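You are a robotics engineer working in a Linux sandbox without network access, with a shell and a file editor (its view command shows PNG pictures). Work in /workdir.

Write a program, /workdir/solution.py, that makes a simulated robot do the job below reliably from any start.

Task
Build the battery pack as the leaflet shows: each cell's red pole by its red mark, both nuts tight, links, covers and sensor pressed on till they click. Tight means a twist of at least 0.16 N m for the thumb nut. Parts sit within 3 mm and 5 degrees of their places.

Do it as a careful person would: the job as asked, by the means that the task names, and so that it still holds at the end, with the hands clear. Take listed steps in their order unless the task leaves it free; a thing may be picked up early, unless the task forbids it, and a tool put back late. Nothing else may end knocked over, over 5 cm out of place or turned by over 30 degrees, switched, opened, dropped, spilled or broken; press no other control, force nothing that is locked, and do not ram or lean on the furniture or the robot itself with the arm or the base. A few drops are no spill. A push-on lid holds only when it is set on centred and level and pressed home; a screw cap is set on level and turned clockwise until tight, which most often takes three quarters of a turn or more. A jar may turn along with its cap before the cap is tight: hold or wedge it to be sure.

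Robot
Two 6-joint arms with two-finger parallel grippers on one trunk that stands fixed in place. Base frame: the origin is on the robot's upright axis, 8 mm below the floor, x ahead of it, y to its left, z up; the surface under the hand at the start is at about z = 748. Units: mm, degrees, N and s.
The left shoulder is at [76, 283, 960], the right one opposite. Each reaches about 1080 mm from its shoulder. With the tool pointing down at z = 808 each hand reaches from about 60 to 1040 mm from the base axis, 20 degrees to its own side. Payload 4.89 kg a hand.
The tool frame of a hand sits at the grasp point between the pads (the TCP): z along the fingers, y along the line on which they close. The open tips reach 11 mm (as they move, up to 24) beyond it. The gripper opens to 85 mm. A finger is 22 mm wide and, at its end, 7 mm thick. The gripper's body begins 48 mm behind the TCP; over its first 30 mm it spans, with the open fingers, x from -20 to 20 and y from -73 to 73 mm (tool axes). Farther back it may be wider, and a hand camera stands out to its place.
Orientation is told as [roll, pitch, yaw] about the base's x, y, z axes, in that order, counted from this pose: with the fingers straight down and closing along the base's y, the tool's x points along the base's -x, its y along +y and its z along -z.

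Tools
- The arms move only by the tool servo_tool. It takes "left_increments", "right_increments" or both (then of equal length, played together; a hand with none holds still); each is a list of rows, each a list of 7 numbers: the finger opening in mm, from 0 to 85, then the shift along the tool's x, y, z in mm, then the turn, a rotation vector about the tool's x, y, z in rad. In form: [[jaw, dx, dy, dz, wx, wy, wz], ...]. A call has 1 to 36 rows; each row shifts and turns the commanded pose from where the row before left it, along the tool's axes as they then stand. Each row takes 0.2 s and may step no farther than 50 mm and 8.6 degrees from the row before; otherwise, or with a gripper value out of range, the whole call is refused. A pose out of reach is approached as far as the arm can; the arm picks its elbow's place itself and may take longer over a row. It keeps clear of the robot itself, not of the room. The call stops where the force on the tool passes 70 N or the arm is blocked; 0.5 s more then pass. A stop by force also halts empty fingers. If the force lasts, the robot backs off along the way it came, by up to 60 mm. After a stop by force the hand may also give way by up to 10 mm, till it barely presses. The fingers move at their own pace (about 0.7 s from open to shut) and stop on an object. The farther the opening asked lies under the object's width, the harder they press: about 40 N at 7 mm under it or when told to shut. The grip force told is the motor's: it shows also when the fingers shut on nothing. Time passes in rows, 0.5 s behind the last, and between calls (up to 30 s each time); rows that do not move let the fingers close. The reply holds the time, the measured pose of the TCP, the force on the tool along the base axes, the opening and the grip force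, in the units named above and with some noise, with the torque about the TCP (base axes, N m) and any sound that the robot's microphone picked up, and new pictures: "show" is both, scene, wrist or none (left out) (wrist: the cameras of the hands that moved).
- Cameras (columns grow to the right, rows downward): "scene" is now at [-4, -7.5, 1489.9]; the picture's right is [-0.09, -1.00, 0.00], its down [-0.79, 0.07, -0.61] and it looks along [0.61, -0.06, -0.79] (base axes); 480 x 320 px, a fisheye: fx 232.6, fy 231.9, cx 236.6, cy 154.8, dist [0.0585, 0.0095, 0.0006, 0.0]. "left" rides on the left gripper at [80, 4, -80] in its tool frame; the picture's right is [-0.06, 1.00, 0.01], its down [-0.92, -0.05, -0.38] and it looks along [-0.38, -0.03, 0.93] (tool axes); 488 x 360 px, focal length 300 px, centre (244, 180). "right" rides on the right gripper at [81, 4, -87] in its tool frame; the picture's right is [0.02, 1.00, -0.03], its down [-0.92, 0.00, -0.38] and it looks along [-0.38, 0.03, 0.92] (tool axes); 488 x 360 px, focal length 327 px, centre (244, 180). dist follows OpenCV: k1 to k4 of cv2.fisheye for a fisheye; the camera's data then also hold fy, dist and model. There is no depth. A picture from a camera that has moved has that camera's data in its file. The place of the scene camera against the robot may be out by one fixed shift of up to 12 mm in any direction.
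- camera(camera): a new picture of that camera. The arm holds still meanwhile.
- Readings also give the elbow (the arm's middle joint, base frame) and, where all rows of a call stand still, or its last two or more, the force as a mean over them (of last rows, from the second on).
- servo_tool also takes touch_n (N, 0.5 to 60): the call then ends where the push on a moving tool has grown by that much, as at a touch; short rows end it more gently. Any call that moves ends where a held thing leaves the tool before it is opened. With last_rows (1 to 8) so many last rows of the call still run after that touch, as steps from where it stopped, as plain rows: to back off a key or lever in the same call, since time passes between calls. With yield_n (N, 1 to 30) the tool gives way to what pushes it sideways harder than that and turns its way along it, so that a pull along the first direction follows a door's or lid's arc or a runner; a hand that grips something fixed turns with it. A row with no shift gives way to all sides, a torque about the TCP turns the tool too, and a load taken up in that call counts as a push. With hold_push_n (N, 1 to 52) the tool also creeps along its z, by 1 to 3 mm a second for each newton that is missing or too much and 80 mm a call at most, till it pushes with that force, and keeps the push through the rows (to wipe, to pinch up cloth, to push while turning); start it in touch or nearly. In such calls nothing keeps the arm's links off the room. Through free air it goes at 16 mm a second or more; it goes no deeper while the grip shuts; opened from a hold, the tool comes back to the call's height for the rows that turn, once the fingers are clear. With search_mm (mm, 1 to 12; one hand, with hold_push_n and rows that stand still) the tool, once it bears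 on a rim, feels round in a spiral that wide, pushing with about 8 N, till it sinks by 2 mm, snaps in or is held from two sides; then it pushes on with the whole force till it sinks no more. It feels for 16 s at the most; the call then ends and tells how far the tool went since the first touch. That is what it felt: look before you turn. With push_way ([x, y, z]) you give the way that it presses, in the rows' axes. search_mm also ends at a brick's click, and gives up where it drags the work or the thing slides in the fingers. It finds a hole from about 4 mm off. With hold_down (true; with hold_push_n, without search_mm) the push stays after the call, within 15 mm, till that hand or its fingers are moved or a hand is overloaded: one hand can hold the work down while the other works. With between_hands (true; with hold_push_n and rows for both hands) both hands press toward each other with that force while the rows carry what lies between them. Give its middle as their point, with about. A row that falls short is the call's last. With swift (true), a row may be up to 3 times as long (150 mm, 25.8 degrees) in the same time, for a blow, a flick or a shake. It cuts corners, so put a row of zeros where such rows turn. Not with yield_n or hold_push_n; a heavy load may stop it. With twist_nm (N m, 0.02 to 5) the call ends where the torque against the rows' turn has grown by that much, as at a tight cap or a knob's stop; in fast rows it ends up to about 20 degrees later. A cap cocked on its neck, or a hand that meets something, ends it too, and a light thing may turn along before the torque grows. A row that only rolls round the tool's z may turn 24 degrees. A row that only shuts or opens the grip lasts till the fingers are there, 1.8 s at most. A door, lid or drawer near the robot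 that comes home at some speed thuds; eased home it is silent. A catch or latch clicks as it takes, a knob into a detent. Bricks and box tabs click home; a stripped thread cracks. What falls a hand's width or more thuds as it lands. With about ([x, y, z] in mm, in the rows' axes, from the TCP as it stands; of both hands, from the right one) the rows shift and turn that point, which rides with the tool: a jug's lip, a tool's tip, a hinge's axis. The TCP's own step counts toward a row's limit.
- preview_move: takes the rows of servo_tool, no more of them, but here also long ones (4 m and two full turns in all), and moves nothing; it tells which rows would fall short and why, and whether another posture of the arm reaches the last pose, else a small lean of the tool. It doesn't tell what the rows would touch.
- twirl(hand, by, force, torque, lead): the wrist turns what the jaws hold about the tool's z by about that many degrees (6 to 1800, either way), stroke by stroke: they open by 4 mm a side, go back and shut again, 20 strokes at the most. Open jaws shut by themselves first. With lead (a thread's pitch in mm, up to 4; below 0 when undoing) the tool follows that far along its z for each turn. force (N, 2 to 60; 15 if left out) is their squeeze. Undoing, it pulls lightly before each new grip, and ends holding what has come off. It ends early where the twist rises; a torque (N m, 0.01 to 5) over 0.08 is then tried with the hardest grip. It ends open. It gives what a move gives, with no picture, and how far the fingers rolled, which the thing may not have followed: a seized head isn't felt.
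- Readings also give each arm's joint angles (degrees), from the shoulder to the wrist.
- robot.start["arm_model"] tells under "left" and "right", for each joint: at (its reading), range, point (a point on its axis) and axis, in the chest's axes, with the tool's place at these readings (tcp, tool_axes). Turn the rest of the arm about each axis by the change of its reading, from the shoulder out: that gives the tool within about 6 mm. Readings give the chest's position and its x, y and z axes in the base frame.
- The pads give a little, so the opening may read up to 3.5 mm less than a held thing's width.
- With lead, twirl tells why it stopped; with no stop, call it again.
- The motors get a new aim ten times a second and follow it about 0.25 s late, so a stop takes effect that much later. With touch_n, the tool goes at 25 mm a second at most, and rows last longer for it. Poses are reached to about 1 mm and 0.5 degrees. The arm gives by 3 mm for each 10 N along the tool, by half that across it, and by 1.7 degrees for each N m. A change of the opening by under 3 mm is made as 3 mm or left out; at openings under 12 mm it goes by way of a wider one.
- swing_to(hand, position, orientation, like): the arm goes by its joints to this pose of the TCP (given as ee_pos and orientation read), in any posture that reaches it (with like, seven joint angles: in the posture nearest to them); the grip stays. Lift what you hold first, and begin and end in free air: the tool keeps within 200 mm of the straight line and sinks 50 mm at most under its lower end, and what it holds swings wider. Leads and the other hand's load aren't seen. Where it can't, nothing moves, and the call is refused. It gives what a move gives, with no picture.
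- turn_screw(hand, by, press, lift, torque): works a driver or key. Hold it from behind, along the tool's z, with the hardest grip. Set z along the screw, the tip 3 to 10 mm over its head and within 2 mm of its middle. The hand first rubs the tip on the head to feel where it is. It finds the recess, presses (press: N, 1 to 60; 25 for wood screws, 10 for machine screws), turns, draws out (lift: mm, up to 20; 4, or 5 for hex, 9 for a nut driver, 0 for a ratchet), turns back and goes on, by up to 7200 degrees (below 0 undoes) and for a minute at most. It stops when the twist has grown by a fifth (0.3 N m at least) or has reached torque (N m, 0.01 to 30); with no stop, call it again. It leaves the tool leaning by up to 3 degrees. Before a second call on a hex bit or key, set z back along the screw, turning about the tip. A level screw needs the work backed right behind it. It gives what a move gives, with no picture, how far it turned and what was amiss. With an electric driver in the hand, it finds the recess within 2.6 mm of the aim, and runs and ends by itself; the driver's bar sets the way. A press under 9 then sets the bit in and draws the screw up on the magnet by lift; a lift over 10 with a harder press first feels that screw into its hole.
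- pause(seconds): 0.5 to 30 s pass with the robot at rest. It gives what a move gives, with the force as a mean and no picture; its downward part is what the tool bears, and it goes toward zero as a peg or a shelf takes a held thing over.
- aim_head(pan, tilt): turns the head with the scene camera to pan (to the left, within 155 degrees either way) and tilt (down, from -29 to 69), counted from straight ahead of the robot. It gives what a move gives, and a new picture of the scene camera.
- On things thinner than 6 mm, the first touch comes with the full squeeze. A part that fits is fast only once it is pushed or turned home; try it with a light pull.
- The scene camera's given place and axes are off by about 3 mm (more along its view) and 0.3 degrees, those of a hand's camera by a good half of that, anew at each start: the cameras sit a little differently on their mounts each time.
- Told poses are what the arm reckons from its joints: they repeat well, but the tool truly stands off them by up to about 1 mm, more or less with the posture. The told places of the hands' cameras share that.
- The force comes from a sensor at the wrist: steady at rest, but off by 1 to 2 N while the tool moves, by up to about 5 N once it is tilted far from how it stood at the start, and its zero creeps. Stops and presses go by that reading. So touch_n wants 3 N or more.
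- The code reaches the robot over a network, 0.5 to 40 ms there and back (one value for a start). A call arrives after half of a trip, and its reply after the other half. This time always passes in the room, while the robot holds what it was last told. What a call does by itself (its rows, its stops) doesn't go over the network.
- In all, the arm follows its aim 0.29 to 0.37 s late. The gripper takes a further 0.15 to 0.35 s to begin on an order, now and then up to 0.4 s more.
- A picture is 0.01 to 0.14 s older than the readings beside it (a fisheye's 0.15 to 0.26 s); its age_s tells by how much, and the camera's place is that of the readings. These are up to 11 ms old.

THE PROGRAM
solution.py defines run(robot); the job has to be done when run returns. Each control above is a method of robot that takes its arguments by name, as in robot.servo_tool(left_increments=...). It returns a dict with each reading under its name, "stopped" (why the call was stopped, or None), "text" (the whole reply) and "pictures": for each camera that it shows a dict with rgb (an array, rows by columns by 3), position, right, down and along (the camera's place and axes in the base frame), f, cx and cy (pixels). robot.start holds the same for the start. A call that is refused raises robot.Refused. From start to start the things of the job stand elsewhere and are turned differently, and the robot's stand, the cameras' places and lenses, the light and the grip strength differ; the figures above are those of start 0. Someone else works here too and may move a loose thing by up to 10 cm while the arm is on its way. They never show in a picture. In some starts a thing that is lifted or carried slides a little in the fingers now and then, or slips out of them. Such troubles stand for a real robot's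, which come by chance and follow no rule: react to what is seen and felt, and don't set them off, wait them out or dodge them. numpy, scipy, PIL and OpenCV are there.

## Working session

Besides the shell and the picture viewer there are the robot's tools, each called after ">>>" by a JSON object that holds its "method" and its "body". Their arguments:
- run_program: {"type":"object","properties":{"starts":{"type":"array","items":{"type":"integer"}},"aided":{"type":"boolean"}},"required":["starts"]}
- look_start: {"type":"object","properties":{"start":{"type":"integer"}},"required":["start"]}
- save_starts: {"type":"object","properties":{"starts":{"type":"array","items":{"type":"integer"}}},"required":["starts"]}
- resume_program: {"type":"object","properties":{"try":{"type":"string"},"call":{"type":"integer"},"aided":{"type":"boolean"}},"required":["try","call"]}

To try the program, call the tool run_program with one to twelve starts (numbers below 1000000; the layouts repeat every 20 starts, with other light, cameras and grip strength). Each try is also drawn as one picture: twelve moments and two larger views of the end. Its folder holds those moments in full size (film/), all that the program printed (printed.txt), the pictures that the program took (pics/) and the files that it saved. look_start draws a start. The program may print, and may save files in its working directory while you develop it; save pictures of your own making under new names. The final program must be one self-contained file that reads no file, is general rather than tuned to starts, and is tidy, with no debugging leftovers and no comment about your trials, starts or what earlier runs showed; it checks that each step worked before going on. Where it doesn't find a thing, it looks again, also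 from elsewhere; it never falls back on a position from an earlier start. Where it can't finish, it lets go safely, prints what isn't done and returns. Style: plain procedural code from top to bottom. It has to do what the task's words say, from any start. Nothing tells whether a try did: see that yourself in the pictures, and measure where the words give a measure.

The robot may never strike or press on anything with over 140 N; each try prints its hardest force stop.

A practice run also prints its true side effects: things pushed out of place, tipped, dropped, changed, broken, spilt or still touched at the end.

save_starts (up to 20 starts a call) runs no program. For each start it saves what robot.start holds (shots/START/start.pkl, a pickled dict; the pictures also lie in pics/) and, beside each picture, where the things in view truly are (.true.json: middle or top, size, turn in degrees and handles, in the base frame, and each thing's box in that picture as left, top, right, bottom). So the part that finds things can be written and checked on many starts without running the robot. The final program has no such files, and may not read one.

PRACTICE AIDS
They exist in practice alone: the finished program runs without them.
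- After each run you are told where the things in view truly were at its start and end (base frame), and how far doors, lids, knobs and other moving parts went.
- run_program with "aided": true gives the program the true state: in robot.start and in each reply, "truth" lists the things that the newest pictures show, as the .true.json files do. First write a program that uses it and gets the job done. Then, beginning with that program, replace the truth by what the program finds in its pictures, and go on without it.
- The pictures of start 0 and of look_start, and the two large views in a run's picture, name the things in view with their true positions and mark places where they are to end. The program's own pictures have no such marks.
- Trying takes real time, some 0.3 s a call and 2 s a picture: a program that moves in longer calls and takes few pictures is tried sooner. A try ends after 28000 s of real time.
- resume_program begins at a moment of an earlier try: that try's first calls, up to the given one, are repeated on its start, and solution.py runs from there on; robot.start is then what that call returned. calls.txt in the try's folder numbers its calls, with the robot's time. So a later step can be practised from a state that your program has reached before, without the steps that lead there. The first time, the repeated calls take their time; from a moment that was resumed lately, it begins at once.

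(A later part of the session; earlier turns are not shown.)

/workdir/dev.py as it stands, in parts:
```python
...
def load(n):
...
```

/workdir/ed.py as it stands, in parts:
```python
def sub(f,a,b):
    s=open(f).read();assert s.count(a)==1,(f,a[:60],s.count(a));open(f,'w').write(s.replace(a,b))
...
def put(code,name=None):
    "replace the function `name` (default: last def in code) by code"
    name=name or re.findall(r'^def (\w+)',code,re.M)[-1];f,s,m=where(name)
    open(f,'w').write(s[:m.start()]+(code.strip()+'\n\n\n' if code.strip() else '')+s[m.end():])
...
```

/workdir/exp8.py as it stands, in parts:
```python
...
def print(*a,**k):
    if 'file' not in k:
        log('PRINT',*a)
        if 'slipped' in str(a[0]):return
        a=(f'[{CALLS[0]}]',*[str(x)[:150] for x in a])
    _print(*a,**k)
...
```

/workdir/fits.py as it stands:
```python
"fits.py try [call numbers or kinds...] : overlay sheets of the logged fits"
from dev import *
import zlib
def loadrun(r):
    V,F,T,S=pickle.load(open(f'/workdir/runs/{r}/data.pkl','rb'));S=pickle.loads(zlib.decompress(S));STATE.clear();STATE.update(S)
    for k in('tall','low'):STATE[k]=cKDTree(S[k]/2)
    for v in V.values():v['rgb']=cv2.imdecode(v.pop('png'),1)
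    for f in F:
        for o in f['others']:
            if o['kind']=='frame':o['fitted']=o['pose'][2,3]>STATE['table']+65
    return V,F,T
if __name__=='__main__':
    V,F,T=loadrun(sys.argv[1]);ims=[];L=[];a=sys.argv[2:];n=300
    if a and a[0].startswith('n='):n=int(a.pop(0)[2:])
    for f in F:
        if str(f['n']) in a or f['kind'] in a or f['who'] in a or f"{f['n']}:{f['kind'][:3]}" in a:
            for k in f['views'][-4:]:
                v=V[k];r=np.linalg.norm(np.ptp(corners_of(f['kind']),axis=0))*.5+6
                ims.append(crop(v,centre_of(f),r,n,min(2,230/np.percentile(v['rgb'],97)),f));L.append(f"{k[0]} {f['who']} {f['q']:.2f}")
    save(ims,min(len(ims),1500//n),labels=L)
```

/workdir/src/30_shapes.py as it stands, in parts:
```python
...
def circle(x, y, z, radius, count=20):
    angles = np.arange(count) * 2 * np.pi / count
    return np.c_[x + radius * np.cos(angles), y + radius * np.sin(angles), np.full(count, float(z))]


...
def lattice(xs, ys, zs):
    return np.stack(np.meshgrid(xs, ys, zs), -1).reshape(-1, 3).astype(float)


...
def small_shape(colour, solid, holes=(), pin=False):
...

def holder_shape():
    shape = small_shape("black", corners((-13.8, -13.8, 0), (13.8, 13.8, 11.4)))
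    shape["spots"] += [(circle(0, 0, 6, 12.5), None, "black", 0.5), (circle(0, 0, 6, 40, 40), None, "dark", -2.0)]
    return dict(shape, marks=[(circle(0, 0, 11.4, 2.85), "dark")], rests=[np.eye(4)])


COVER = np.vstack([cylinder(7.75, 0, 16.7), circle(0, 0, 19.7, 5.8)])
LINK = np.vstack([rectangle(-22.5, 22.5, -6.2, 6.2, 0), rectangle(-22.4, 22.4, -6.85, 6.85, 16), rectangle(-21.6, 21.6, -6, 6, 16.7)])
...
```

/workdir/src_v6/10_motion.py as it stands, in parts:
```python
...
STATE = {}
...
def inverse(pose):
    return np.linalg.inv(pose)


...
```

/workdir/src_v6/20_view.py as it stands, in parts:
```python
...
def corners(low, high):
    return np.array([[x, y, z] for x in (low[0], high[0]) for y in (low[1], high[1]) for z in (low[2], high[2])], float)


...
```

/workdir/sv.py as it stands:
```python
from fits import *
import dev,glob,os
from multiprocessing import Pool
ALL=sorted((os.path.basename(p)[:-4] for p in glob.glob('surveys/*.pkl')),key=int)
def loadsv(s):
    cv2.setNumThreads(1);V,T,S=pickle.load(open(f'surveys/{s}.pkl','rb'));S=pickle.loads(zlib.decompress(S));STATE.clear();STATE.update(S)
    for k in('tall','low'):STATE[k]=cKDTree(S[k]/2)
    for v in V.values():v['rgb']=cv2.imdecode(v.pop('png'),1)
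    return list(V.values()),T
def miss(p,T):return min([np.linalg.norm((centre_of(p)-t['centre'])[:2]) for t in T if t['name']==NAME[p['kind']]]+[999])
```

```bash
cd /workdir && export OMP_NUM_THREADS=1 OPENBLAS_NUM_THREADS=1 && cat > t34.py <<'E'
from sv import *
rows=[]
for s in ALL:
    V,T,S=pickle.load(open(f'surveys/{s}.pkl','rb'));S=pickle.loads(zlib.decompress(S))
    P={p['kind']:p for p in S['parts']}
    ci=inverse(P['case']['pose'])
    g=lambda k: np.round((ci@P[k]['pose'])[:3,3]).astype(int) if k in P else None
    h=P.get('holder')
    rows.append((int(s)%20,int(s),'holder',g('holder'),round(h['score'],2) if h else None,'sensor',g('sensor'),round(P['sensor']['pose'][2,2],1),'frame',g('frame')))
for r in sorted(rows,key=lambda r:r[:2]):print(*r)
E
python t34.py
```

```text
0 0 holder [ 51 134   0] 2.03 sensor [  9 173   6] 0.0 frame [ 143 -119    1]
0 20 holder [ 49 135  -1] 2.59 sensor [ 0 16 84] 1.0 frame [ 0  0 78]
0 120 holder [ 50 135   0] 2.89 sensor [  8 174   6] 0.0 frame [ 142 -119    1]
0 140 holder [ 48 136   0] 2.66 sensor [26 -2 90] 0.0 frame [ 0  0 78]
1 1 holder [ 51 135   0] 2.87 sensor [ 0 15 80] 1.0 frame [ 0  0 74]
1 101 holder [ 52 133  -1] 2.83 sensor [ 0 15 80] 1.0 frame [ 0  0 74]
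1 121 holder [ 49 136   0] 2.76 sensor [ 0 15 80] 1.0 frame [ 0  0 74]
2 2 holder [ 51 135  -2] 2.81 sensor [ 0 16 85] 1.0 frame [ 0  0 79]
2 22 holder [ 53 133  -1] 2.87 sensor [ 0 16 86] 1.0 frame [ 0  0 79]
2 122 holder [ 50 135   1] 2.71 sensor [-50 123   5] 0.0 frame [ 0  0 80]
2 202 holder [ 49 135   0] 2.78 sensor [ 0 16 86] 1.0 frame [ 0  0 79]
3 3 holder [ 50 134  -1] 2.94 sensor [-64  64   5] -0.0 frame [ 0  0 76]
3 23 holder [ 51 134  -1] 2.84 sensor [ 0 15 82] 1.0 frame [ 0  0 76]
3 103 holder [ 51 136  -2] 2.6 sensor [ 0 15 82] 1.0 frame [ 0  0 76]
3 143 holder [ 49 134   0] 2.72 sensor [ 0 15 83] 1.0 frame [ 0  0 77]
4 4 holder [ 51 134  -1] 2.89 sensor [-39 164   5] 0.0 frame [ 178 -123    0]
4 24 holder [ 52 134  -1] 2.62 sensor [ 0 15 80] 1.0 frame [ 0  0 74]
4 124 holder [ 50 135  -3] 2.8 sensor [-39 164   4] 0.0 frame [ 0  0 74]
4 204 holder [ 50 136   0] 2.72 sensor [-43 172  -1] 1.0 frame [ 177 -121    0]
5 5 holder [ 50 135   0] 2.72 sensor [ 0 15 82] 1.0 frame [ 0  0 76]
5 105 holder [ 50 135   0] 2.86 sensor [ 0 15 82] 1.0 frame [ 0  0 76]
5 125 holder [ 50 136  -1] 2.77 sensor [ 0 15 82] 1.0 frame [ 0  0 76]
6 6 holder [ 53 134   0] 2.04 sensor [ 0 15 80] 1.0 frame [ 0  0 74]
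6 106 holder [ 50 136  -1] 2.19 sensor [ 0 15 80] 1.0 frame [ 0  0 74]
6 126 holder [330 -16  -2] 1.81 sensor [ 51 137  30] -1.0 frame [229 -92   0]
7 7 holder [ 51 136   1] 2.13 sensor [ 0 15 80] 1.0 frame [ 0  0 74]
7 27 holder [ 50 135  -1] 2.82 sensor [ 0 15 80] 1.0 frame [ 0  0 74]
7 127 holder [ 47 133  -2] 2.15 sensor [122  97   4] 0.0 frame [ 0  0 74]
7 207 holder [ 49 135   0] 2.78 sensor [ 0 15 80] 1.0 frame [ 0  0 74]
8 8 holder [ 49 135  -1] 2.59 sensor [-48 171   6] 1.0 frame [ 0  0 78]
8 28 holder [ 49 135   0] 2.85 sensor [ 0 16 85] 1.0 frame [ 0  0 79]
8 108 holder [ 51 135  -1] 2.54 sensor [ 0 16 84] 1.0 frame [ 0  0 78]
8 148 holder [ 50 135   0] 2.96 sensor [ 25 136   9] 0.0 frame [214 -63  16]
9 9 holder [-186   54   -1] 2.58 sensor [-186   53   10] 1.0 frame [ 0  0 74]
9 29 holder [ 52 135   0] 2.78 sensor [ 0 15 81] 1.0 frame [ 0  0 75]
9 109 holder [ 52 134  -1] 2.74 sensor [ 0 15 80] 1.0 frame [ 0  0 75]
9 149 holder [ 51 135  -1] 2.69 sensor [ 0 15 80] 1.0 frame [ 0  0 75]
10 10 holder [ 52 134  -1] 2.0 sensor [ 0 15 81] 1.0 frame [ 0  0 75]
10 30 holder [ 49 135  -2] 2.64 sensor [  7 104   5] 0.0 frame [ 0  0 75]
10 110 holder [ 50 135   0] 2.7 sensor [  7 104   5] 0.0 frame [ 25 -16   0]
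10 210 holder [ 51 137   0] 2.79 sensor [ 0 15 81] 1.0 frame [ 0  0 75]
11 11 holder [ 51 136   0] 1.93 sensor [33 81  7] 0.0 frame [267 -98   1]
11 31 holder [ 51 135  -1] 2.94 sensor [ 0 16 85] 1.0 frame [ 0  0 79]
11 131 holder [ 49 134  -1] 2.81 sensor [ 0 16 85] 1.0 frame [ 0  0 79]
12 12 holder [ 50 135   0] 2.8 sensor [ 0 16 86] 1.0 frame [ 0  0 80]
12 32 holder [ 51 135   0] 2.77 sensor [ 0 16 86] 1.0 frame [ 0  0 80]
12 152 holder [ 51 135  -1] 2.56 sensor [ 0 16 86] 1.0 frame [ 0  0 79]
13 13 holder [ 49 135  -1] 2.86 sensor [ 0 16 85] 1.0 frame [ 0  0 78]
13 113 holder [ 52 134   0] 2.73 sensor [ 0 16 85] 1.0 frame [ 0  0 79]
13 213 holder [ 50 134   0] 2.78 sensor [ 0 16 85] 1.0 frame [ 0  0 79]
14 14 holder [ 50 134   0] 2.1 sensor [ 0 15 80] 1.0 frame [ 0  0 74]
14 34 holder [ 51 135   0] 2.57 sensor [ 0 15 80] 1.0 frame [ 0  0 74]
14 134 holder [ 48 134   0] 2.8 sensor [ 0 15 80] 1.0 frame [ 0  0 74]
15 15 holder [ 52 135  -1] 2.66 sensor [ 0 16 85] 1.0 frame [ 0  0 79]
15 35 holder [ 51 133   0] 2.87 sensor [ 0 16 86] 1.0 frame [ 0  0 80]
15 155 holder [ 51 134  -1] 2.88 sensor [27 64  5] 0.0 frame [ 168 -128    0]
16 36 holder [ 51 136  -1] 2.92 sensor [ 0 16 85] 1.0 frame [ 0  0 79]
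16 216 holder [ 51 133   0] 2.87 sensor [320  23   5] -0.0 frame [ 0  0 78]
17 37 holder [ 51 135   0] 2.61 sensor [ 0 15 83] 1.0 frame [ 0  0 77]
17 137 holder [ 50 134  -1] 2.84 sensor [ 0 16 83] 1.0 frame [ 0  0 77]
18 38 holder [ 50 134   0] 2.99 sensor [ 0 16 85] 1.0 frame [ 0  0 79]
18 218 holder [ 52 134   0] 2.89 sensor [ 0 16 84] 1.0 frame [ 0  0 78]
19 19 holder [-118  148  -33] 2.07 sensor [-138   77  -36] 1.0 frame [ 0  0 75]
19 39 holder [-131  142    0] 2.6 sensor [ 0 15 82] 1.0 frame [ 0  0 76]
19 159 holder [-130  143    0] 2.86 sensor [-145   82    6] 0.0 frame [185 144   0]
19 219 holder [-134  137    0] 2.75 sensor [ 0 15 82] 1.0 frame [ 0  0 76]
```

```bash
cd /workdir && cat src/40_fit.py
```

```text
# ---------------------------------------------------------------- measuring parts in pictures

BLUR_DOUBT = 0.3


def placed(poses, points):
    """Points of a part for each of its poses."""
    return (points * STATE["scale"]) @ poses[:, :3, :3].transpose(0, 2, 1) + poses[:, None, :3, 3]


def silhouette_match(kind, poses, views):
    """How well the part's colour fills its silhouette at each of these poses, and ends with it."""
    shape, found, seen = SHAPES[kind], 0.0, 0.0
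    for view in views:
        pixels = project(view, placed(poses, shape["solid"]))
        rim = np.take_along_axis(pixels, np.argmax(pixels @ circle(0, 0, 0, 1, 14)[:, :2].T, 1)[..., None], 1)
        rim, middle = (rim + np.roll(rim, 1, 1)) / 2, pixels.mean(1, keepdims=True)
        rings = np.concatenate([middle + size * (rim - middle) for size in (0.7, 0.9, 1.12, 1.3)], 1)
        shown = sample(open_sight(view), rings)
        found, seen = found + shown * sample(colour_map(view, shape["colour"]), rings), seen + shown
    inner, outer = (found.reshape(len(poses), 2, -1).sum(2) / np.maximum(seen.reshape(len(poses), 2, -1).sum(2), 14)).T
    return inner - outer


def sockets_seen(kind, pose, views):
    """A half if the close views plainly show sockets in the part's underside, minus a half if they show it without."""
    sockets, total = SHAPES[kind].get("sockets", ()), 0.0
    for x in sockets:
        middle, ratios = apply(pose, (x * STATE["scale"], 0, 0)), []
        for view in views:
            sight = camera_pose(view)[:3, 3] - middle
            across = unit(np.cross(sight, pose[:3, 2]))
            pixels = project(view, middle + np.outer([-5.2, -1, 1, 5.2], across)[:, None]
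                             + np.outer([-1, 0, 1], np.cross(across, pose[:3, 2])))
            if sample(open_sight(view), pixels).min() > 0.9 and np.linalg.norm(sight) < 300 and unit(sight) @ pose[:3, 2] < -0.25:
                grey = sample(balanced(view), pixels).mean((1, 2))
                ratios.append(grey[1:3].mean() / (min(grey[0], grey[3]) + 0.001))
        total += (ramp(min(ratios), 0.84, -0.16) - 0.5) / len(sockets) if ratios else 0
    return total


def close_likeness(kind, pose, views):
    """The likeness of a well fitted pose, counting sockets that show on the underside or on another side."""
    elsewhere = max(0, *[sockets_seen(kind, other, views) for other in turned_over(kind, pose)])
    return likeness(kind, pose[None], views)[0] + 0.6 * (sockets_seen(kind, pose, views) - elsewhere)


def likeness(kind, poses, views):
    """How well the colours in the views agree with a part at each of these poses."""
    total = silhouette_match(kind, poses, views) if SHAPES[kind].get("silhouette") else np.zeros(len(poses))
    for points, facing, colour, weight in SHAPES[kind]["spots"]:
        world = placed(poses, points)
        found, seen = 0.0, 0.0
        for view in views:
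            pixels = project(view, world)
            shown = sample(open_sight(view), pixels)
            if facing is not None:
                toward = unit(camera_pose(view)[:3, 3] - world[:, 0])
                shown = shown * ramp(np.sum(toward * (poses[:, :3, :3] @ facing), 1), 0.15, 0.1)[:, None]
            found = found + shown * sample(colour_map(view, colour), pixels)
            seen = seen + shown
        total += weight * np.mean(found / np.maximum(seen, max(1, len(views) / 4)), 1)
    return total


def best_pose(kind, poses, views, play_room, rounds=7):
    """Improves the likeliest of the poses by trying ever smaller shifts and turns about the part's middle."""
    dice = np.random.default_rng(0)
    scores = likeness(kind, poses, views)
    for size in np.geomspace(1, 0.12, rounds):
        keep = np.argsort(-scores)[:max(4, int(16 * size))]
        tried = np.repeat(poses[keep], 240 // len(keep), 0)
        change = dice.normal(size=(len(tried), 6)) * play_room * size
        middle = tried[:, :3, :3] @ middle_of(kind) + tried[:, :3, 3]
        tried[:, :3, :3] = Rotation.from_rotvec(change[:, 3:], degrees=True).as_matrix() @ tried[:, :3, :3]
        tried[:, :3, 3] = middle + change[:, :3] - tried[:, :3, :3] @ middle_of(kind)
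        poses, scores = np.concatenate([poses[keep], tried]), np.r_[scores[keep], likeness(kind, tried, views)]
    return poses[np.argmax(scores)], float(scores.max())


def colour_share(colour, views, grid):
    """For each point of a level grid, the share of the views that show this colour there, and their number."""
    found, seen = 0.0, 0.0
    for view in views:
        image, shown = from_above(view, colour_map(view, colour), grid)
        found, seen = found + image * shown, seen + shown
    return found / np.maximum(seen, 2), seen


def colour_peaks(colour, views, grids, blur, least, count):
    """The places on a stack of level grids where most views show this colour."""
    width = blur / (grids[0][1, 0, 0] - grids[0][0, 0, 0])
    shares = [colour_share(colour, views, grid)[0] for grid in grids]
    share = np.array([cv2.GaussianBlur(layer, (0, 0), width) - cv2.GaussianBlur(layer, (0, 0), 3 * width) for layer in shares])
    peaks = (share == ndimage.maximum_filter(share, int(3 * width) + 2)) & (share > least)
    return np.array(grids)[peaks][np.argsort(-share[peaks])][:count]


def behind(eye, points, pose, blocks):
    """Which points are hidden from the eye by one of the blocks."""
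    eye, points = apply(inverse(pose), eye), apply(inverse(pose), points)
    rays = unit(eye - points) + 1e-9
    hidden = np.zeros(len(points), bool)
    for low, high in blocks:
        first, second = (low - points) / rays, (high - points) / rays
        hidden |= np.maximum(first, second).min(1) > np.maximum(np.minimum(first, second).max(1), 2.5)
    return hidden


def outline_points(kind, pose, view, others, coloured=True):
    """Points along the edges of a part that the view should show, with their outward ways and colours."""
    shape, scale = SHAPES[kind], STATE["scale"]
    loops = [(polygon * scale, colour, True) for polygon, colour in shape["marks"]
             if colour != "lit from above" or pose[2, :3] @ unit(np.cross(*np.diff(polygon[:3], axis=0))) > 0.4]
    if shape["solid"] is not None:
        pixels = project(view, apply(pose, shape["solid"] * scale)).astype(np.float32)
        rim = cv2.convexHull(pixels, clockwise=True, returnPoints=False)[:, 0]
        loops.append((shape["solid"][rim] * scale, shape["colour"] if coloured else "any", False))
    rows = [np.zeros((0, 9))]
    for loop, colour, printed in loops:
        pixels = project(view, apply(pose, loop))
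        if cv2.contourArea(pixels.astype(np.float32), True) > -8:
            continue
        for start, end, step in zip(loop, np.roll(loop, -1, 0), np.roll(pixels, -1, 0) - pixels):
            count = int(np.clip(1.15 * np.linalg.norm(step) ** 0.5, 1, 16))
            shares = (np.arange(count)[:, None] + 1) / (count + 1)
            rows.append(np.c_[start + shares * (end - start),
                              np.tile([*unit([-step[1], step[0]]), *CHANNELS[colour], printed], (count, 1))])
    rows = np.vstack(rows)
    eye, world = camera_pose(view)[:3, 3], apply(pose, rows[:, :3])
    half, tip = view["opening"] / 2, tip_reach(view["opening"])
    fingers = np.array([((-13, half - 0.5, -60), (13, half + 16, tip + 2)), ((-13, -half - 16, -60), (13, 0.5 - half, tip + 2))])
    hidden = behind(eye, world, view["tool"], fingers)
    hidden |= behind(eye, world, pose, np.array(shape["blocks"]) * scale) & (rows[:, 8] > 0)
    for other in others:
        hidden |= behind(eye, world, other["pose"], np.array(SHAPES[other["kind"]]["blocks"]) * scale + [[-1], [1]])
    return rows[~hidden, :3], rows[~hidden, 3:5], rows[~hidden, 5:8]


def nearest_edges(view, pixels, outward, channels, reach):
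    """Searches across each expected edge for the real one; gives its place and whether there is one."""
    steps = np.arange(-reach - 1.5, reach + 1.6, 0.5)
    across = pixels[:, None] + steps[None, :, None] * outward[:, None]
    along = (outward[:, ::-1] * (1, -1))[:, None]
    profile = sum(sample(balanced(view), across + offset * along) for offset in (-1, 0, 1)) / 3
    slope = -2 * ndimage.gaussian_filter1d(profile, 1.4, axis=1, order=1, mode="nearest")
    strength = np.where(channels.any(1)[:, None], np.sum(slope * channels[:, None], 2), np.linalg.norm(slope, axis=2))
    before, middle, after = strength[:, :-2], strength[:, 1:-1], strength[:, 2:]
    peaks = middle * (middle >= before) * (middle > after)
    best = np.arange(len(pixels)), np.argmax(peaks * np.exp(-0.5 * (steps[1:-1] / reach) ** 2), 1)
    curve = np.minimum(before[best] - 2 * middle[best] + after[best], -1e-6)
    offset = steps[1:-1][best[1]] + 0.25 * (before[best] - after[best]) / curve
    return pixels + offset[:, None] * outward, peaks[best] > 0.02


def fit_edges(kind, pose, views, doubt, others=(), axes=None, reaches=(7, 4, 2.5), scale_doubt=0.0, mount_doubt=0.0, coloured=True):
    """Moves a part's outline onto the edges in the views.

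    doubt tells how far the pose may be out along and about the axes (by default the base's, at the part's middle).
    The parts' common scale and the seat of the camera on its hand can be found at the same time.
    Gives the pose and the share of the outline that lies on an edge.
    """
    axes = shift(*apply(pose, middle_of(kind))) if axes is None else axes
    side, scale = STATE[views[0]["hand"]], STATE["scale"]
    mount = side["mount_error"]
    doubts = np.r_[doubt, mount_doubt * np.array([1, 1, 1, 0.1, 0.1, 0.1]), scale_doubt, BLUR_DOUBT]
    free = np.flatnonzero(doubts)

    def take(change):
        side["mount_error"], STATE["scale"] = mount @ stepped(change[6:12]), scale + change[12]
        return axes @ stepped(change) @ inverse(axes) @ pose

    def misses(change, edges):
        moved = take(change)
        return np.concatenate([np.sum((project(view, apply(moved, points * STATE["scale"])) - found) * outward, 1)
                               for view, points, outward, found in edges] + [[]]) + change[13]

    change = np.zeros(14)
    for reach in reaches:
        moved, edges, expected = take(change), [], 0
        for view in views:
            points, outward, channels = outline_points(kind, moved, view, others, coloured)
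            pixels = project(view, apply(moved, points))
            inside = np.all((pixels > reach + 3) & (pixels < np.array(view["rgb"].shape[1::-1]) - reach - 4), 1)
            if inside.any():
                found, good = nearest_edges(view, pixels[inside], outward[inside], channels[inside], reach)
                edges.append((view, points[inside][good] / STATE["scale"], outward[inside][good], found[good]))
                expected += inside.sum()
        for _ in range(4):
            miss = misses(change, edges)
            slopes = np.array([misses(change + 0.01 * doubts * (np.arange(14) == index), edges) - miss for index in free]) * 100
            weighted = slopes / (1 + (miss / (0.25 * reach)) ** 2)
            step = np.linalg.solve(weighted @ slopes.T + np.eye(len(free)), weighted @ miss + change[free] / doubts[free])
            change[free] -= step * doubts[free]
    on_edge = np.sum(np.exp(-misses(change, edges) ** 2)) / max(expected, 12)
    return take(change), float(on_edge)
```

```bash
cd /workdir && cat t18.py && cat t33.py && cat ed.py
```

```text
"take_stock on the kept surveys"
from sv import *
def job(s):
    vs,T=loadsv(s);t=time.time()
    for h in HANDS:STATE[h]['mount_error']=np.eye(4)
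    tl=STATE['tall'].data,STATE['low'].data;dev.tall_things=lambda v:tl[0];dev.low_things=lambda v:tl[1]
    STATE.update(scale=1.,table=745.);dev.survey=lambda o=0:vs;STATE['tall']=STATE['low']=cKDTree(np.zeros((0,3)));o=[];orig=dev.__dict__.setdefault('np0',dev.new_parts)
    def np_(kind,*a):
        R=orig(kind,*a);n=KIT[kind];o.append(f"{kind[:3]} {R[n-1]['score']:.2f} {R[n]['score'] if len(R)>n else 0:.2f}" if len(R)>=n else kind[:3]+' 0 0');return R
    dev.new_parts=np_;take_stock()
    print(s,*o,'WRONG',[(p['kind'],int(d)) for p in STATE['parts'][1:] if p['kind'] in NAME and (d:=miss(p,T))>7],flush=True)
Pool(2).map(job,sys.argv[1:] or ALL[::-1],1)
from sv import *
def model(i):
    face=lattice(0,[-26,-13,0,13,26],[30,45,59]);out=np.vstack([lattice(0,[-35,35],[40,62]),lattice(0,[-15,15],72)]);top=lattice(0,np.linspace(-27,27,7),63);bes=lattice([-7,7],[-20,0,20],63);rack=lattice([-16,16],[-30,0,30],12)
    w=[(.6,-.3,.5,-.3,.5),(.3,-.3,.7,-.4,.7),(.3,-.3,.7,-.4,.7)][i]
    SHAPES['racked barrier'].update(silhouette=i<2,spots=[(face,None,'tan',w[0]),(out,None,'tan',w[1]),(top,UP,'bright line',w[2]),(bes,UP,'bright line',w[3]),(rack,UP,'dark',w[4])])
def job(s):
    vs,T=loadsv(s);STATE['parts']=[STATE['case']];STATE['tall']=cKDTree(np.zeros((0,3)));o=[];HUES['tan']=(46,22,.2)
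    for i in range(3):
        model(i);R=new_parts('barrier',vs,*WORK_AREA);g=sorted([p['score'] for p in R if miss(p,T)<6]+[0]*3)[-3];b=max([p['score'] for p in R if miss(p,T)>=6]+[0]);o+=[g,b,g-b,max(miss(p,T) for p in R[:3])]
    return o
S=['204','23','122','32','121','12','34','148','4','31','1','39','8','103','113','155']
for s,o in zip(S,Pool(2).map(job,S,1)):print(s,np.round(o,2))
def sub(f,a,b):
    s=open(f).read();assert s.count(a)==1,(f,a[:60],s.count(a));open(f,'w').write(s.replace(a,b))
import glob,re
def where(name):
    for f in sorted(glob.glob('/workdir/src/*.py')):
        s=open(f).read();m=re.search(r'^def '+name+r'\(.*?(?=^\S|\Z)',s,re.S|re.M)
        if m:return f,s,m
    raise KeyError(name)
def put(code,name=None):
    "replace the function `name` (default: last def in code) by code"
    name=name or re.findall(r'^def (\w+)',code,re.M)[-1];f,s,m=where(name)
    open(f,'w').write(s[:m.start()]+(code.strip()+'\n\n\n' if code.strip() else '')+s[m.end():])
def rep(a,b):
    fs=[f for f in glob.glob('/workdir/src/*.py') if a in open(f).read()];assert len(fs)==1,(a[:60],fs);sub(fs[0],a,b)
if __name__=='__main__':
    import sys
    for n in sys.argv[1:]:print(where(n)[2].group().rstrip()+'\n')
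```

```bash
cd /workdir && export OMP_NUM_THREADS=1 OPENBLAS_NUM_THREADS=1 && cp -r src src_v7 && python - <<'E'
from ed import *
put('''
def holder_shape():
    shape = small_shape("black", corners((-13.8, -13.8, 0), (13.8, 13.8, 11.4)))
    shape["spots"] += [(circle(0, 0, 6, 12.5), None, "black", 0.5), (circle(0, 0, 6, 40, 40), None, "dark", -2.0),
                       (lattice(0, 0, [17, 23, 29]), None, "yellow", 1.0)]
    return dict(shape, marks=[(circle(0, 0, 11.4, 2.85), "dark")], rests=[np.eye(4)])
''')
sub('t18.py',"'WRONG',","[np.round((inverse(STATE['case']['pose'])@p['pose'])[:2,3]) for p in STATE['parts'] if p['kind']=='holder'],'WRONG',")
E
cat dev.py | head -20; time python t18.py 6 106 126 127 204 11
```

```text
import glob,pickle,sys,time,warnings
for _f in sorted(glob.glob('/workdir/src/*.py')): exec(compile(open(_f).read(),_f,'exec'))
np.set_printoptions(precision=2,suppress=True,linewidth=200)
def load(n):
    V,T,S=pickle.load(open(glob.glob(f'/workdir/runs/01[12]_start{n}/survey.pkl')[0],'rb'))
    STATE.clear()
    for h in HANDS:
        STATE[h]={'arm':arm_dimensions(S,h),'jaw':85,'mount_error':np.eye(4)}
        STATE[h]['table_colour']=table_colour([v for v in V if v['hand']==h])
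    STATE['table']=float(np.median([t['foot_top_z'][0] for t in T if t['name']!='heat barrier']))
    STATE['scale']=1.
    return V,T,S
def save(ims,cols=1,name='v/a.jpg',sc=1,labels=None):
    o=[]
    for k,i in enumerate(ims):
        if i.dtype!=np.uint8:i=np.clip(np.nan_to_num(i.astype(float))*170,0,255).astype(np.uint8)
        if i.ndim==2:i=np.dstack([i]*3)
        i=np.ascontiguousarray(i[:,:,::-1])
        if sc!=1:i=cv2.resize(i,None,fx=sc,fy=sc,interpolation=cv2.INTER_CUBIC if sc>1 else cv2.INTER_AREA)
        if labels is not None:cv2.putText(i,str(labels[k]),(3,14),0,.45,(0,255,255),1)
6 cel 1.52 0.87 bar 2.36 1.37 fra 1.95 1.08 lin 2.29 1.12 nut 2.50 0.00 hol 3.14 1.91 sen 2.13 0.89 red 2.03 0.66 bla 2.30 1.49 [array([ 51., 135.])] WRONG []
106 cel 1.56 0.75 bar 2.34 1.23 fra 1.97 1.08 lin 2.35 1.07 nut 2.42 0.00 hol 3.18 1.92 sen 1.94 0.90 red 2.05 1.48 bla 2.23 1.51 [array([ 50., 135.])] WRONG []
126 cel 1.63 0.62 bar 2.25 1.30 fra 1.68 0.95 lin 2.09 1.09 nut 2.06 0.00 hol 2.90 1.83 sen 2.08 1.05 red 2.09 1.18 bla 1.97 1.59 [array([ 50., 135.])] WRONG []
127 cel 1.43 0.65 bar 2.36 1.28 fra 1.57 0.98 lin 2.02 0.80 nut 1.78 0.79 hol 2.14 1.80 sen 1.84 0.90 red 1.94 1.53 bla 1.39 1.32 [array([ 50., 132.])] WRONG []
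204 cel 1.56 0.62 bar 2.05 1.34 fra 2.00 0.91 lin 2.33 1.17 nut 2.32 0.00 hol 2.71 2.03 sen 1.58 0.82 red 1.85 0.58 bla 2.26 1.57 [array([ 50., 135.])] WRONG []
11 cel 1.85 0.63 bar 2.45 1.29 fra 1.99 1.11 lin 2.46 0.00 nut 2.33 0.00 hol 2.51 1.90 sen 2.63 1.29 red 2.46 0.00 bla 2.21 1.22 [array([ 50., 135.])] WRONG []
real	2m56.717s
user	5m40.014s
sys	0m2.431s
```

```bash
cd /workdir && awk 'length>120{c++} length>125{d++} length>130{e++} END{print c,d,e}' src/*.py; awk 'length>126{print FILENAME":"FNR": "$0}' src/*.py; which black ruff flake8 pyflakes; python -m pyflakes --version
```

```text
53 31 10
src/30_shapes.py:97:     return {"colour": "green", "silhouette": True, "solid": np.vstack([corners((-13, -25.2, 0), (13, 25.2, 72)), corners((-11.9, -26.3, 0), (11.9, 26.3, 72))]),
src/30_shapes.py:146:                       (rim, -UP, "pale", 1.1), (beyond, -UP, "pale", -0.9), (lattice([-76, 76], [-20, 20], 0), -UP, "red", -1.5)]}
src/30_shapes.py:153:     shape = {"colour": colour, "silhouette": True, "solid": solid, "rests": [np.eye(4), spin(x=90), spin(x=180)], "blocks": [(low, high)],
src/30_shapes.py:165:     marks = [(circle(0, 0, 14.6, 3.1, 12), "dark"), (circle(0, 0, 0, 2.8, 12)[::-1], "dark"), (circle(0, 0, 0, 7.8)[::-1], "any")]
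src/30_shapes.py:177: LINK = np.vstack([rectangle(-22.5, 22.5, -6.2, 6.2, 0), rectangle(-22.4, 22.4, -6.85, 6.85, 16), rectangle(-21.6, 21.6, -6, 6, 16.7)])
src/30_shapes.py:180:           "frame": frame_shape(), "nut": nut_shape(), "holder": holder_shape(), "rack": {"blocks": [((-22.5, -42, 0), (22.5, 42, 23))]},
src/40_fit.py:35:             if sample(open_sight(view), pixels).min() > 0.9 and np.linalg.norm(sight) < 300 and unit(sight) @ pose[:3, 2] < -0.25:
src/40_fit.py:94:     share = np.array([cv2.GaussianBlur(layer, (0, 0), width) - cv2.GaussianBlur(layer, (0, 0), 3 * width) for layer in shares])
src/40_fit.py:132:     fingers = np.array([((-13, half - 0.5, -60), (13, half + 16, tip + 2)), ((-13, -half - 16, -60), (13, 0.5 - half, tip + 2))])
src/40_fit.py:156: def fit_edges(kind, pose, views, doubt, others=(), axes=None, reaches=(7, 4, 2.5), scale_doubt=0.0, mount_doubt=0.0, coloured=True):
src/40_fit.py:191:             slopes = np.array([misses(change + 0.01 * doubts * (np.arange(14) == index), edges) - miss for index in free]) * 100
src/50_find.py:70:     return part["kind"] in (*ROUND, "link") and not part.get("fitted") and likeness(part["kind"], part["pose"][None], views)[0] < 0.3
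src/50_find.py:77:         least = 8 if other["kind"] == "frame" and not other.get("fitted") else 0.5 if kind == "barrier" != other["kind"] else 3.5
src/50_find.py:94:     models = {("barrier", False): ["racked barrier"], ("frame", True): ["frame", "overturned frame"]}.get((kind, fallen), [kind])
src/50_find.py:112:     pose, on_edge = fit_edges(kind, pose, views, (3, 3, 3, lean, lean, 20), others, reaches=reaches, coloured=kind != "barrier")
src/50_find.py:128:     places = [place for place in places if all(distance_to_blocks(other, place) > 6 for other in others if other["kind"] == kind)]
src/50_find.py:131:             poses = np.concatenate([turned_copies([on_table(kind, rest)], middle_of(kind), place, 15) for place in [middle, *places]])
src/55_room.py:89:     middles = lattice(*[np.linspace(a + radius, b - radius, int((b - a - 2 * radius) / 12 + 1.99)) for a, b in zip(low, high)])
src/60_travel.py:121:     return 2 * tall + any(behind(eye, target[None], part["pose"], np.array(SHAPES[part["kind"]]["blocks"]) * STATE["scale"])[0]
src/65_survey.py:32:             views += look_from(hand, [np.multiply(eye, (1, sign, 1)) + (-offset - back, 0, STATE["table"]) for back in (0, 40, 80)],
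src/70_plan.py:63:         along, floor = dice.uniform((-length / 2, max(1, height - 24)), (length / 2 + 16, max(1, height / 2 - 3, height - 14)))
src/70_plan.py:119:             costs = np.array([strain(hand, [grip["pose"] for grip in same], span + gap, [part], 7) + (16 - gap) for gap in gaps])
src/70_plan.py:129:             grip["cost"] += 60 * grip["on_socket"] + sum(45 + 45 * (angle < 25) for distance, angle in misses if distance < 12)
src/80_handle.py:5: ENTRY = {"barrier": 35, "cell": 74, "frame": 16.4, "nut": 7, "link": 10.3, "sensor": 7, "red cover": 10.3, "black cover": 10.3}
src/80_handle.py:130:                                         (0.4, 0.5, doubt, 0.1, 0.6, 0.3), axes=pads, reaches=(3 + doubt, 3, 2), coloured=stands_out)
src/80_handle.py:180:         pose, on_edge = fit_edges(base["kind"], base["pose"], [side["view"]], (0.5, 0.5, 0.1, 0, 0, 0.3), all_but(base), reaches=(3, 2))
src/80_handle.py:220:     path = np.array([shift(*foot + apply(spin(*fall * share), pads - foot)) @ spin(*rise * share) @ shift(*-pads) @ side["aim"]
src/90_main.py:82:     part["pose"], on_edge = fit_edges(kind, seat, [STATE[hand]["view"]], (0.5, 0.5, 2, 0, 0, 0.3), all_but(part), reaches=(3, 2))which: no black in (/usr/local/sbin:/usr/local/bin:/usr/sbin:/usr/bin:/sbin:/bin)
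which: no ruff in (/usr/local/sbin:/usr/local/bin:/usr/sbin:/usr/bin:/sbin:/bin)
which: no flake8 in (/usr/local/sbin:/usr/local/bin:/usr/sbin:/usr/bin:/sbin:/bin)
which: no pyflakes in (/usr/local/sbin:/usr/local/bin:/usr/sbin:/usr/bin:/sbin:/bin)
python3.13: No module named pyflakes
```

```bash
cd /workdir && cat > wrap.py <<'E'
import ast,glob,io,tokenize,sys
LIM=120
def wrap_once(src,skip):
    lines=src.split('\n');toks=list(tokenize.generate_tokens(io.StringIO(src).readline))
    for n,l in enumerate(lines,1):
        if len(l)<=LIM or l in skip:continue
        stack=[];c=[]
        for t,nx in zip(toks,toks[1:]):
            if t.start[0]>n:break
            if t.type==tokenize.OP and t.string in '([{':stack.append(t.end[1])
            if t.type==tokenize.OP and t.string in ')]}':stack.pop()
            if t.start[0]==n==nx.start[0] and stack and nx.string.strip():
                pen={'for':0,'if':.3,'and':.4,'or':.35,'else':.3}.get(nx.string) if t.string!=',' else .1
                if pen is None and nx.string in('+','-','@') and l[nx.end[1]:nx.end[1]+1]==' ':pen=.6
                if pen is None:continue
                a,b=l[:t.end[1]],' '*stack[-1]+l[nx.start[1]:]
                if len(a)<=LIM and len(b)<=LIM:c.append((len(stack)+pen+stack[-1]/60-len(a)/1000,stack[-1],a,b))
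        if c and min(c)[1]<=48:
            lines[n-1:n]=min(c)[2:];print(*min(c)[2:],sep='\n');return '\n'.join(lines)
        skip.append(l)
skip=[]
for f in sorted(glob.glob('src/*.py')):
    s=o=open(f).read()
    while (r:=wrap_once(s,skip)):s=r
    assert ast.dump(ast.parse(s))==ast.dump(ast.parse(o))
    if len(sys.argv)>1:open(f,'w').write(s)
print('-----',*skip,sep='\n')
E
python wrap.py
```

```text
                      (rim, -UP, "pale", 1.1), (beyond, -UP, "pale", -0.9),
                      (lattice([-76, 76], [-20, 20], 0), -UP, "red", -1.5)]}
    shape = {"colour": colour, "silhouette": True, "solid": solid, "rests": [np.eye(4), spin(x=90), spin(x=180)],
             "blocks": [(low, high)],
    marks = [(circle(0, 0, 14.6, 3.1, 12), "dark"), (circle(0, 0, 0, 2.8, 12)[::-1], "dark"),
             (circle(0, 0, 0, 7.8)[::-1], "any")]
LINK = np.vstack([rectangle(-22.5, 22.5, -6.2, 6.2, 0), rectangle(-22.4, 22.4, -6.85, 6.85, 16),
                  rectangle(-21.6, 21.6, -6, 6, 16.7)])
SHAPES = {"case": case_shape(), "cell": cell_shape(), "barrier": barrier_shape(),
          "racked barrier": racked_barrier_shape(),
          "frame": frame_shape(), "nut": nut_shape(), "holder": holder_shape(),
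          "rack": {"blocks": [((-22.5, -42, 0), (22.5, 42, 23))]},
            if sample(open_sight(view),
                      pixels).min() > 0.9 and np.linalg.norm(sight) < 300 and unit(sight) @ pose[:3, 2] < -0.25:
    share = np.array([cv2.GaussianBlur(layer, (0, 0), width) - cv2.GaussianBlur(layer, (0, 0), 3 * width)
                      for layer in shares])
    fingers = np.array([((-13, half - 0.5, -60), (13, half + 16, tip + 2)),
                        ((-13, -half - 16, -60), (13, 0.5 - half, tip + 2))])
def fit_edges(kind, pose, views, doubt, others=(), axes=None, reaches=(7, 4, 2.5), scale_doubt=0.0, mount_doubt=0.0,
              coloured=True):
            slopes = np.array([misses(change + 0.01 * doubts * (np.arange(14) == index), edges) - miss
                               for index in free]) * 100
            step = np.linalg.solve(weighted @ slopes.T + np.eye(len(free)),
                                   weighted @ miss + change[free] / doubts[free])
    grids = [level_grid(low, high, 2, level + height)
             for height in (range(0, 100, 12) if fallen else shape.get("feet", [0]))]
                found.append({"kind": kind, "pose": pose, "score": score - oddness,
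                              "sure": kind in LAID_IN and not fallen})
    models = {("barrier", False): ["racked barrier"],
              ("frame", True): ["frame", "overturned frame"]}.get((kind, fallen), [kind])
        part["pose"], on_edge = fit_edges(kind, part["pose"], views, (2, 2, 2, lean, lean, 5), STATE["parts"],
                                          reaches=(3, 2))
    pose, on_edge = fit_edges(kind, pose, views, (3, 3, 3, lean, lean, 20), others, reaches=reaches,
                              coloured=kind != "barrier")
    places = [place for place in places
              if all(distance_to_blocks(other, place) > 6 for other in others if other["kind"] == kind)]
            poses = np.concatenate([turned_copies([on_table(kind, rest)], middle_of(kind), place, 15)
                                    for place in [middle, *places]])
            pose = best_pose(kind, poses, views, (slack, slack, slack if lean else 1, lean, lean, 10),
                             14 if lean else 7)[0]
    fits = [fit_edges(kind, part["pose"] @ shift(x=aside), views, (2, 2, 2, *sway, 3), all_but(part), axes,
                      reaches=reaches)
    middles = lattice(*[np.linspace(a + radius, b - radius, int((b - a - 2 * radius) / 12 + 1.99))
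                        for a, b in zip(low, high)])
    balls = np.array([np.vstack([np.c_[apply(pose, balls[:, :3]), balls[:, 3]], arm_balls(hand, pose)])
                      for pose in poses])
    return 2 * tall + any(behind(eye, target[None], part["pose"],
                                 np.array(SHAPES[part["kind"]]["blocks"]) * STATE["scale"])[0]
        views += look_from(hand, (eye for badly in (0, 1) for eye in eyes if sight_blocked(eye, target) == badly),
                           target)
    play({hand: straight(STATE[hand]["aim"],
                         raised(STATE[hand]["aim"], STATE["table"] + 420 - STATE[hand]["aim"][2, 3]))
            views += look_from(hand, [np.multiply(eye, (1, sign, 1)) + (-offset - back, 0, STATE["table"])
                                      for back in (0, 40, 80)],
        STATE["parts"] += found + [{"kind": "rack",
                                    "pose": moved_to(part["pose"], [*centre_of(part)[:2], STATE["table"]])}
GRIP_FLOOR = {"barrier": 44, "cell": 49, "frame": 0.9, "nut": 4, "link": 4, "sensor": 17.5, "red cover": 6,
              "black cover": 6}
        along, floor = dice.uniform((-length / 2, max(1, height - 24)),
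                                    (length / 2 + 16, max(1, height / 2 - 3, height - 14)))
            if len(touched) > min(80,
                                  9 * height) and (length > 30 or touched[:, 0].min() < -2 and touched[:, 0].max() > 2):
                                  fuss=20 + 0.3 * lean + abs(tilt) + 0.5 * abs(twist)
                                  + 0.5 * abs(touched[:, 0].mean())))
            costs = np.array([strain(hand, [grip["pose"] for grip in same], span + gap, [part], 7) + (16 - gap)
                              for gap in gaps])
            options += [dict(grip, hand=hand, opening=span + gaps[cost.argmin()],
                             cost=cost.min() + grip["fuss"] + extra)
    points = level_grid((400, STATE["middle"] - 480), (820, STATE["middle"] + 480), 20,
                        STATE["table"] + 15).reshape(-1, 3)
            goals, costs = [holder[0]["pose"] @ shift(z=11.4 * STATE["scale"]) @ spin(z=yaw)
                            for yaw in range(0, 360, 15)], 0
ENTRY = {"barrier": 35, "cell": 74, "frame": 16.4, "nut": 7, "link": 10.3, "sensor": 7, "red cover": 10.3,
         "black cover": 10.3}
    pose, on_edge = fit_edges(kind, part["pose"], [side["view"]], (0.5, 0.5, 0.1, 0, 0, 0.3), all_but(part),
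                              reaches=(3.5, 2))
    side.update(load=part, hold=stepped(miss * (1, 0, 1, 0, 1, 0)) @ plan["hold"], width=plan["width"],
                span=plan["span"],
                                        (0.4, 0.5, doubt, 0.1, 0.6, 0.3), axes=pads, reaches=(3 + doubt, 3, 2),
                                        coloured=stands_out)
        pose, on_edge = fit_edges(base["kind"], base["pose"], [side["view"]], (0.5, 0.5, 0.1, 0, 0, 0.3), all_but(base),
                                  reaches=(3, 2))
    path = np.array([shift(*foot + apply(spin(*fall * share), pads - foot)) @ spin(*rise * share) @ shift(*-pads)
                     @ side["aim"]
    return other["kind"] in (*ROUND, "link",
                             "cell") and not other.get("fitted") and distance_to(other, points).min() < 35
    part["pose"], on_edge = fit_edges(kind, seat, [STATE[hand]["view"]], (0.5, 0.5, 2, 0, 0, 0.3), all_but(part),
                                      reaches=(3, 2))
            below = [place
                     for place in side["places"] if np.linalg.norm((side["pose"] @ side["hold"] - place)[:2, 3]) < 10]
-----
    return {"colour": "green", "silhouette": True, "solid": np.vstack([corners((-13, -25.2, 0), (13, 25.2, 72)), corners((-11.9, -26.3, 0), (11.9, 26.3, 72))]),
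    return part["kind"] in (*ROUND, "link") and not part.get("fitted") and likeness(part["kind"], part["pose"][None], views)[0] < 0.3
        least = 8 if other["kind"] == "frame" and not other.get("fitted") else 0.5 if kind == "barrier" != other["kind"] else 3.5
            grip["cost"] += 60 * grip["on_socket"] + sum(45 + 45 * (angle < 25) for distance, angle in misses if distance < 12)
    """The next thing to do with a part: fit it, stand it up, or first move it to where it is better seen and reached."""
    """Finds in the newest picture how far the part has slid down between the fingers; tells whether it is seen there."""
    """Turns the seated nut slowly with the hardest grip, pressing down so that the pack stays; tells whether it is tight."""
    kind, middle, repeats, checked = part["kind"], np.r_[centre_of(part)[:2], STATE["table"] + 30], STATE["searches"], []
```

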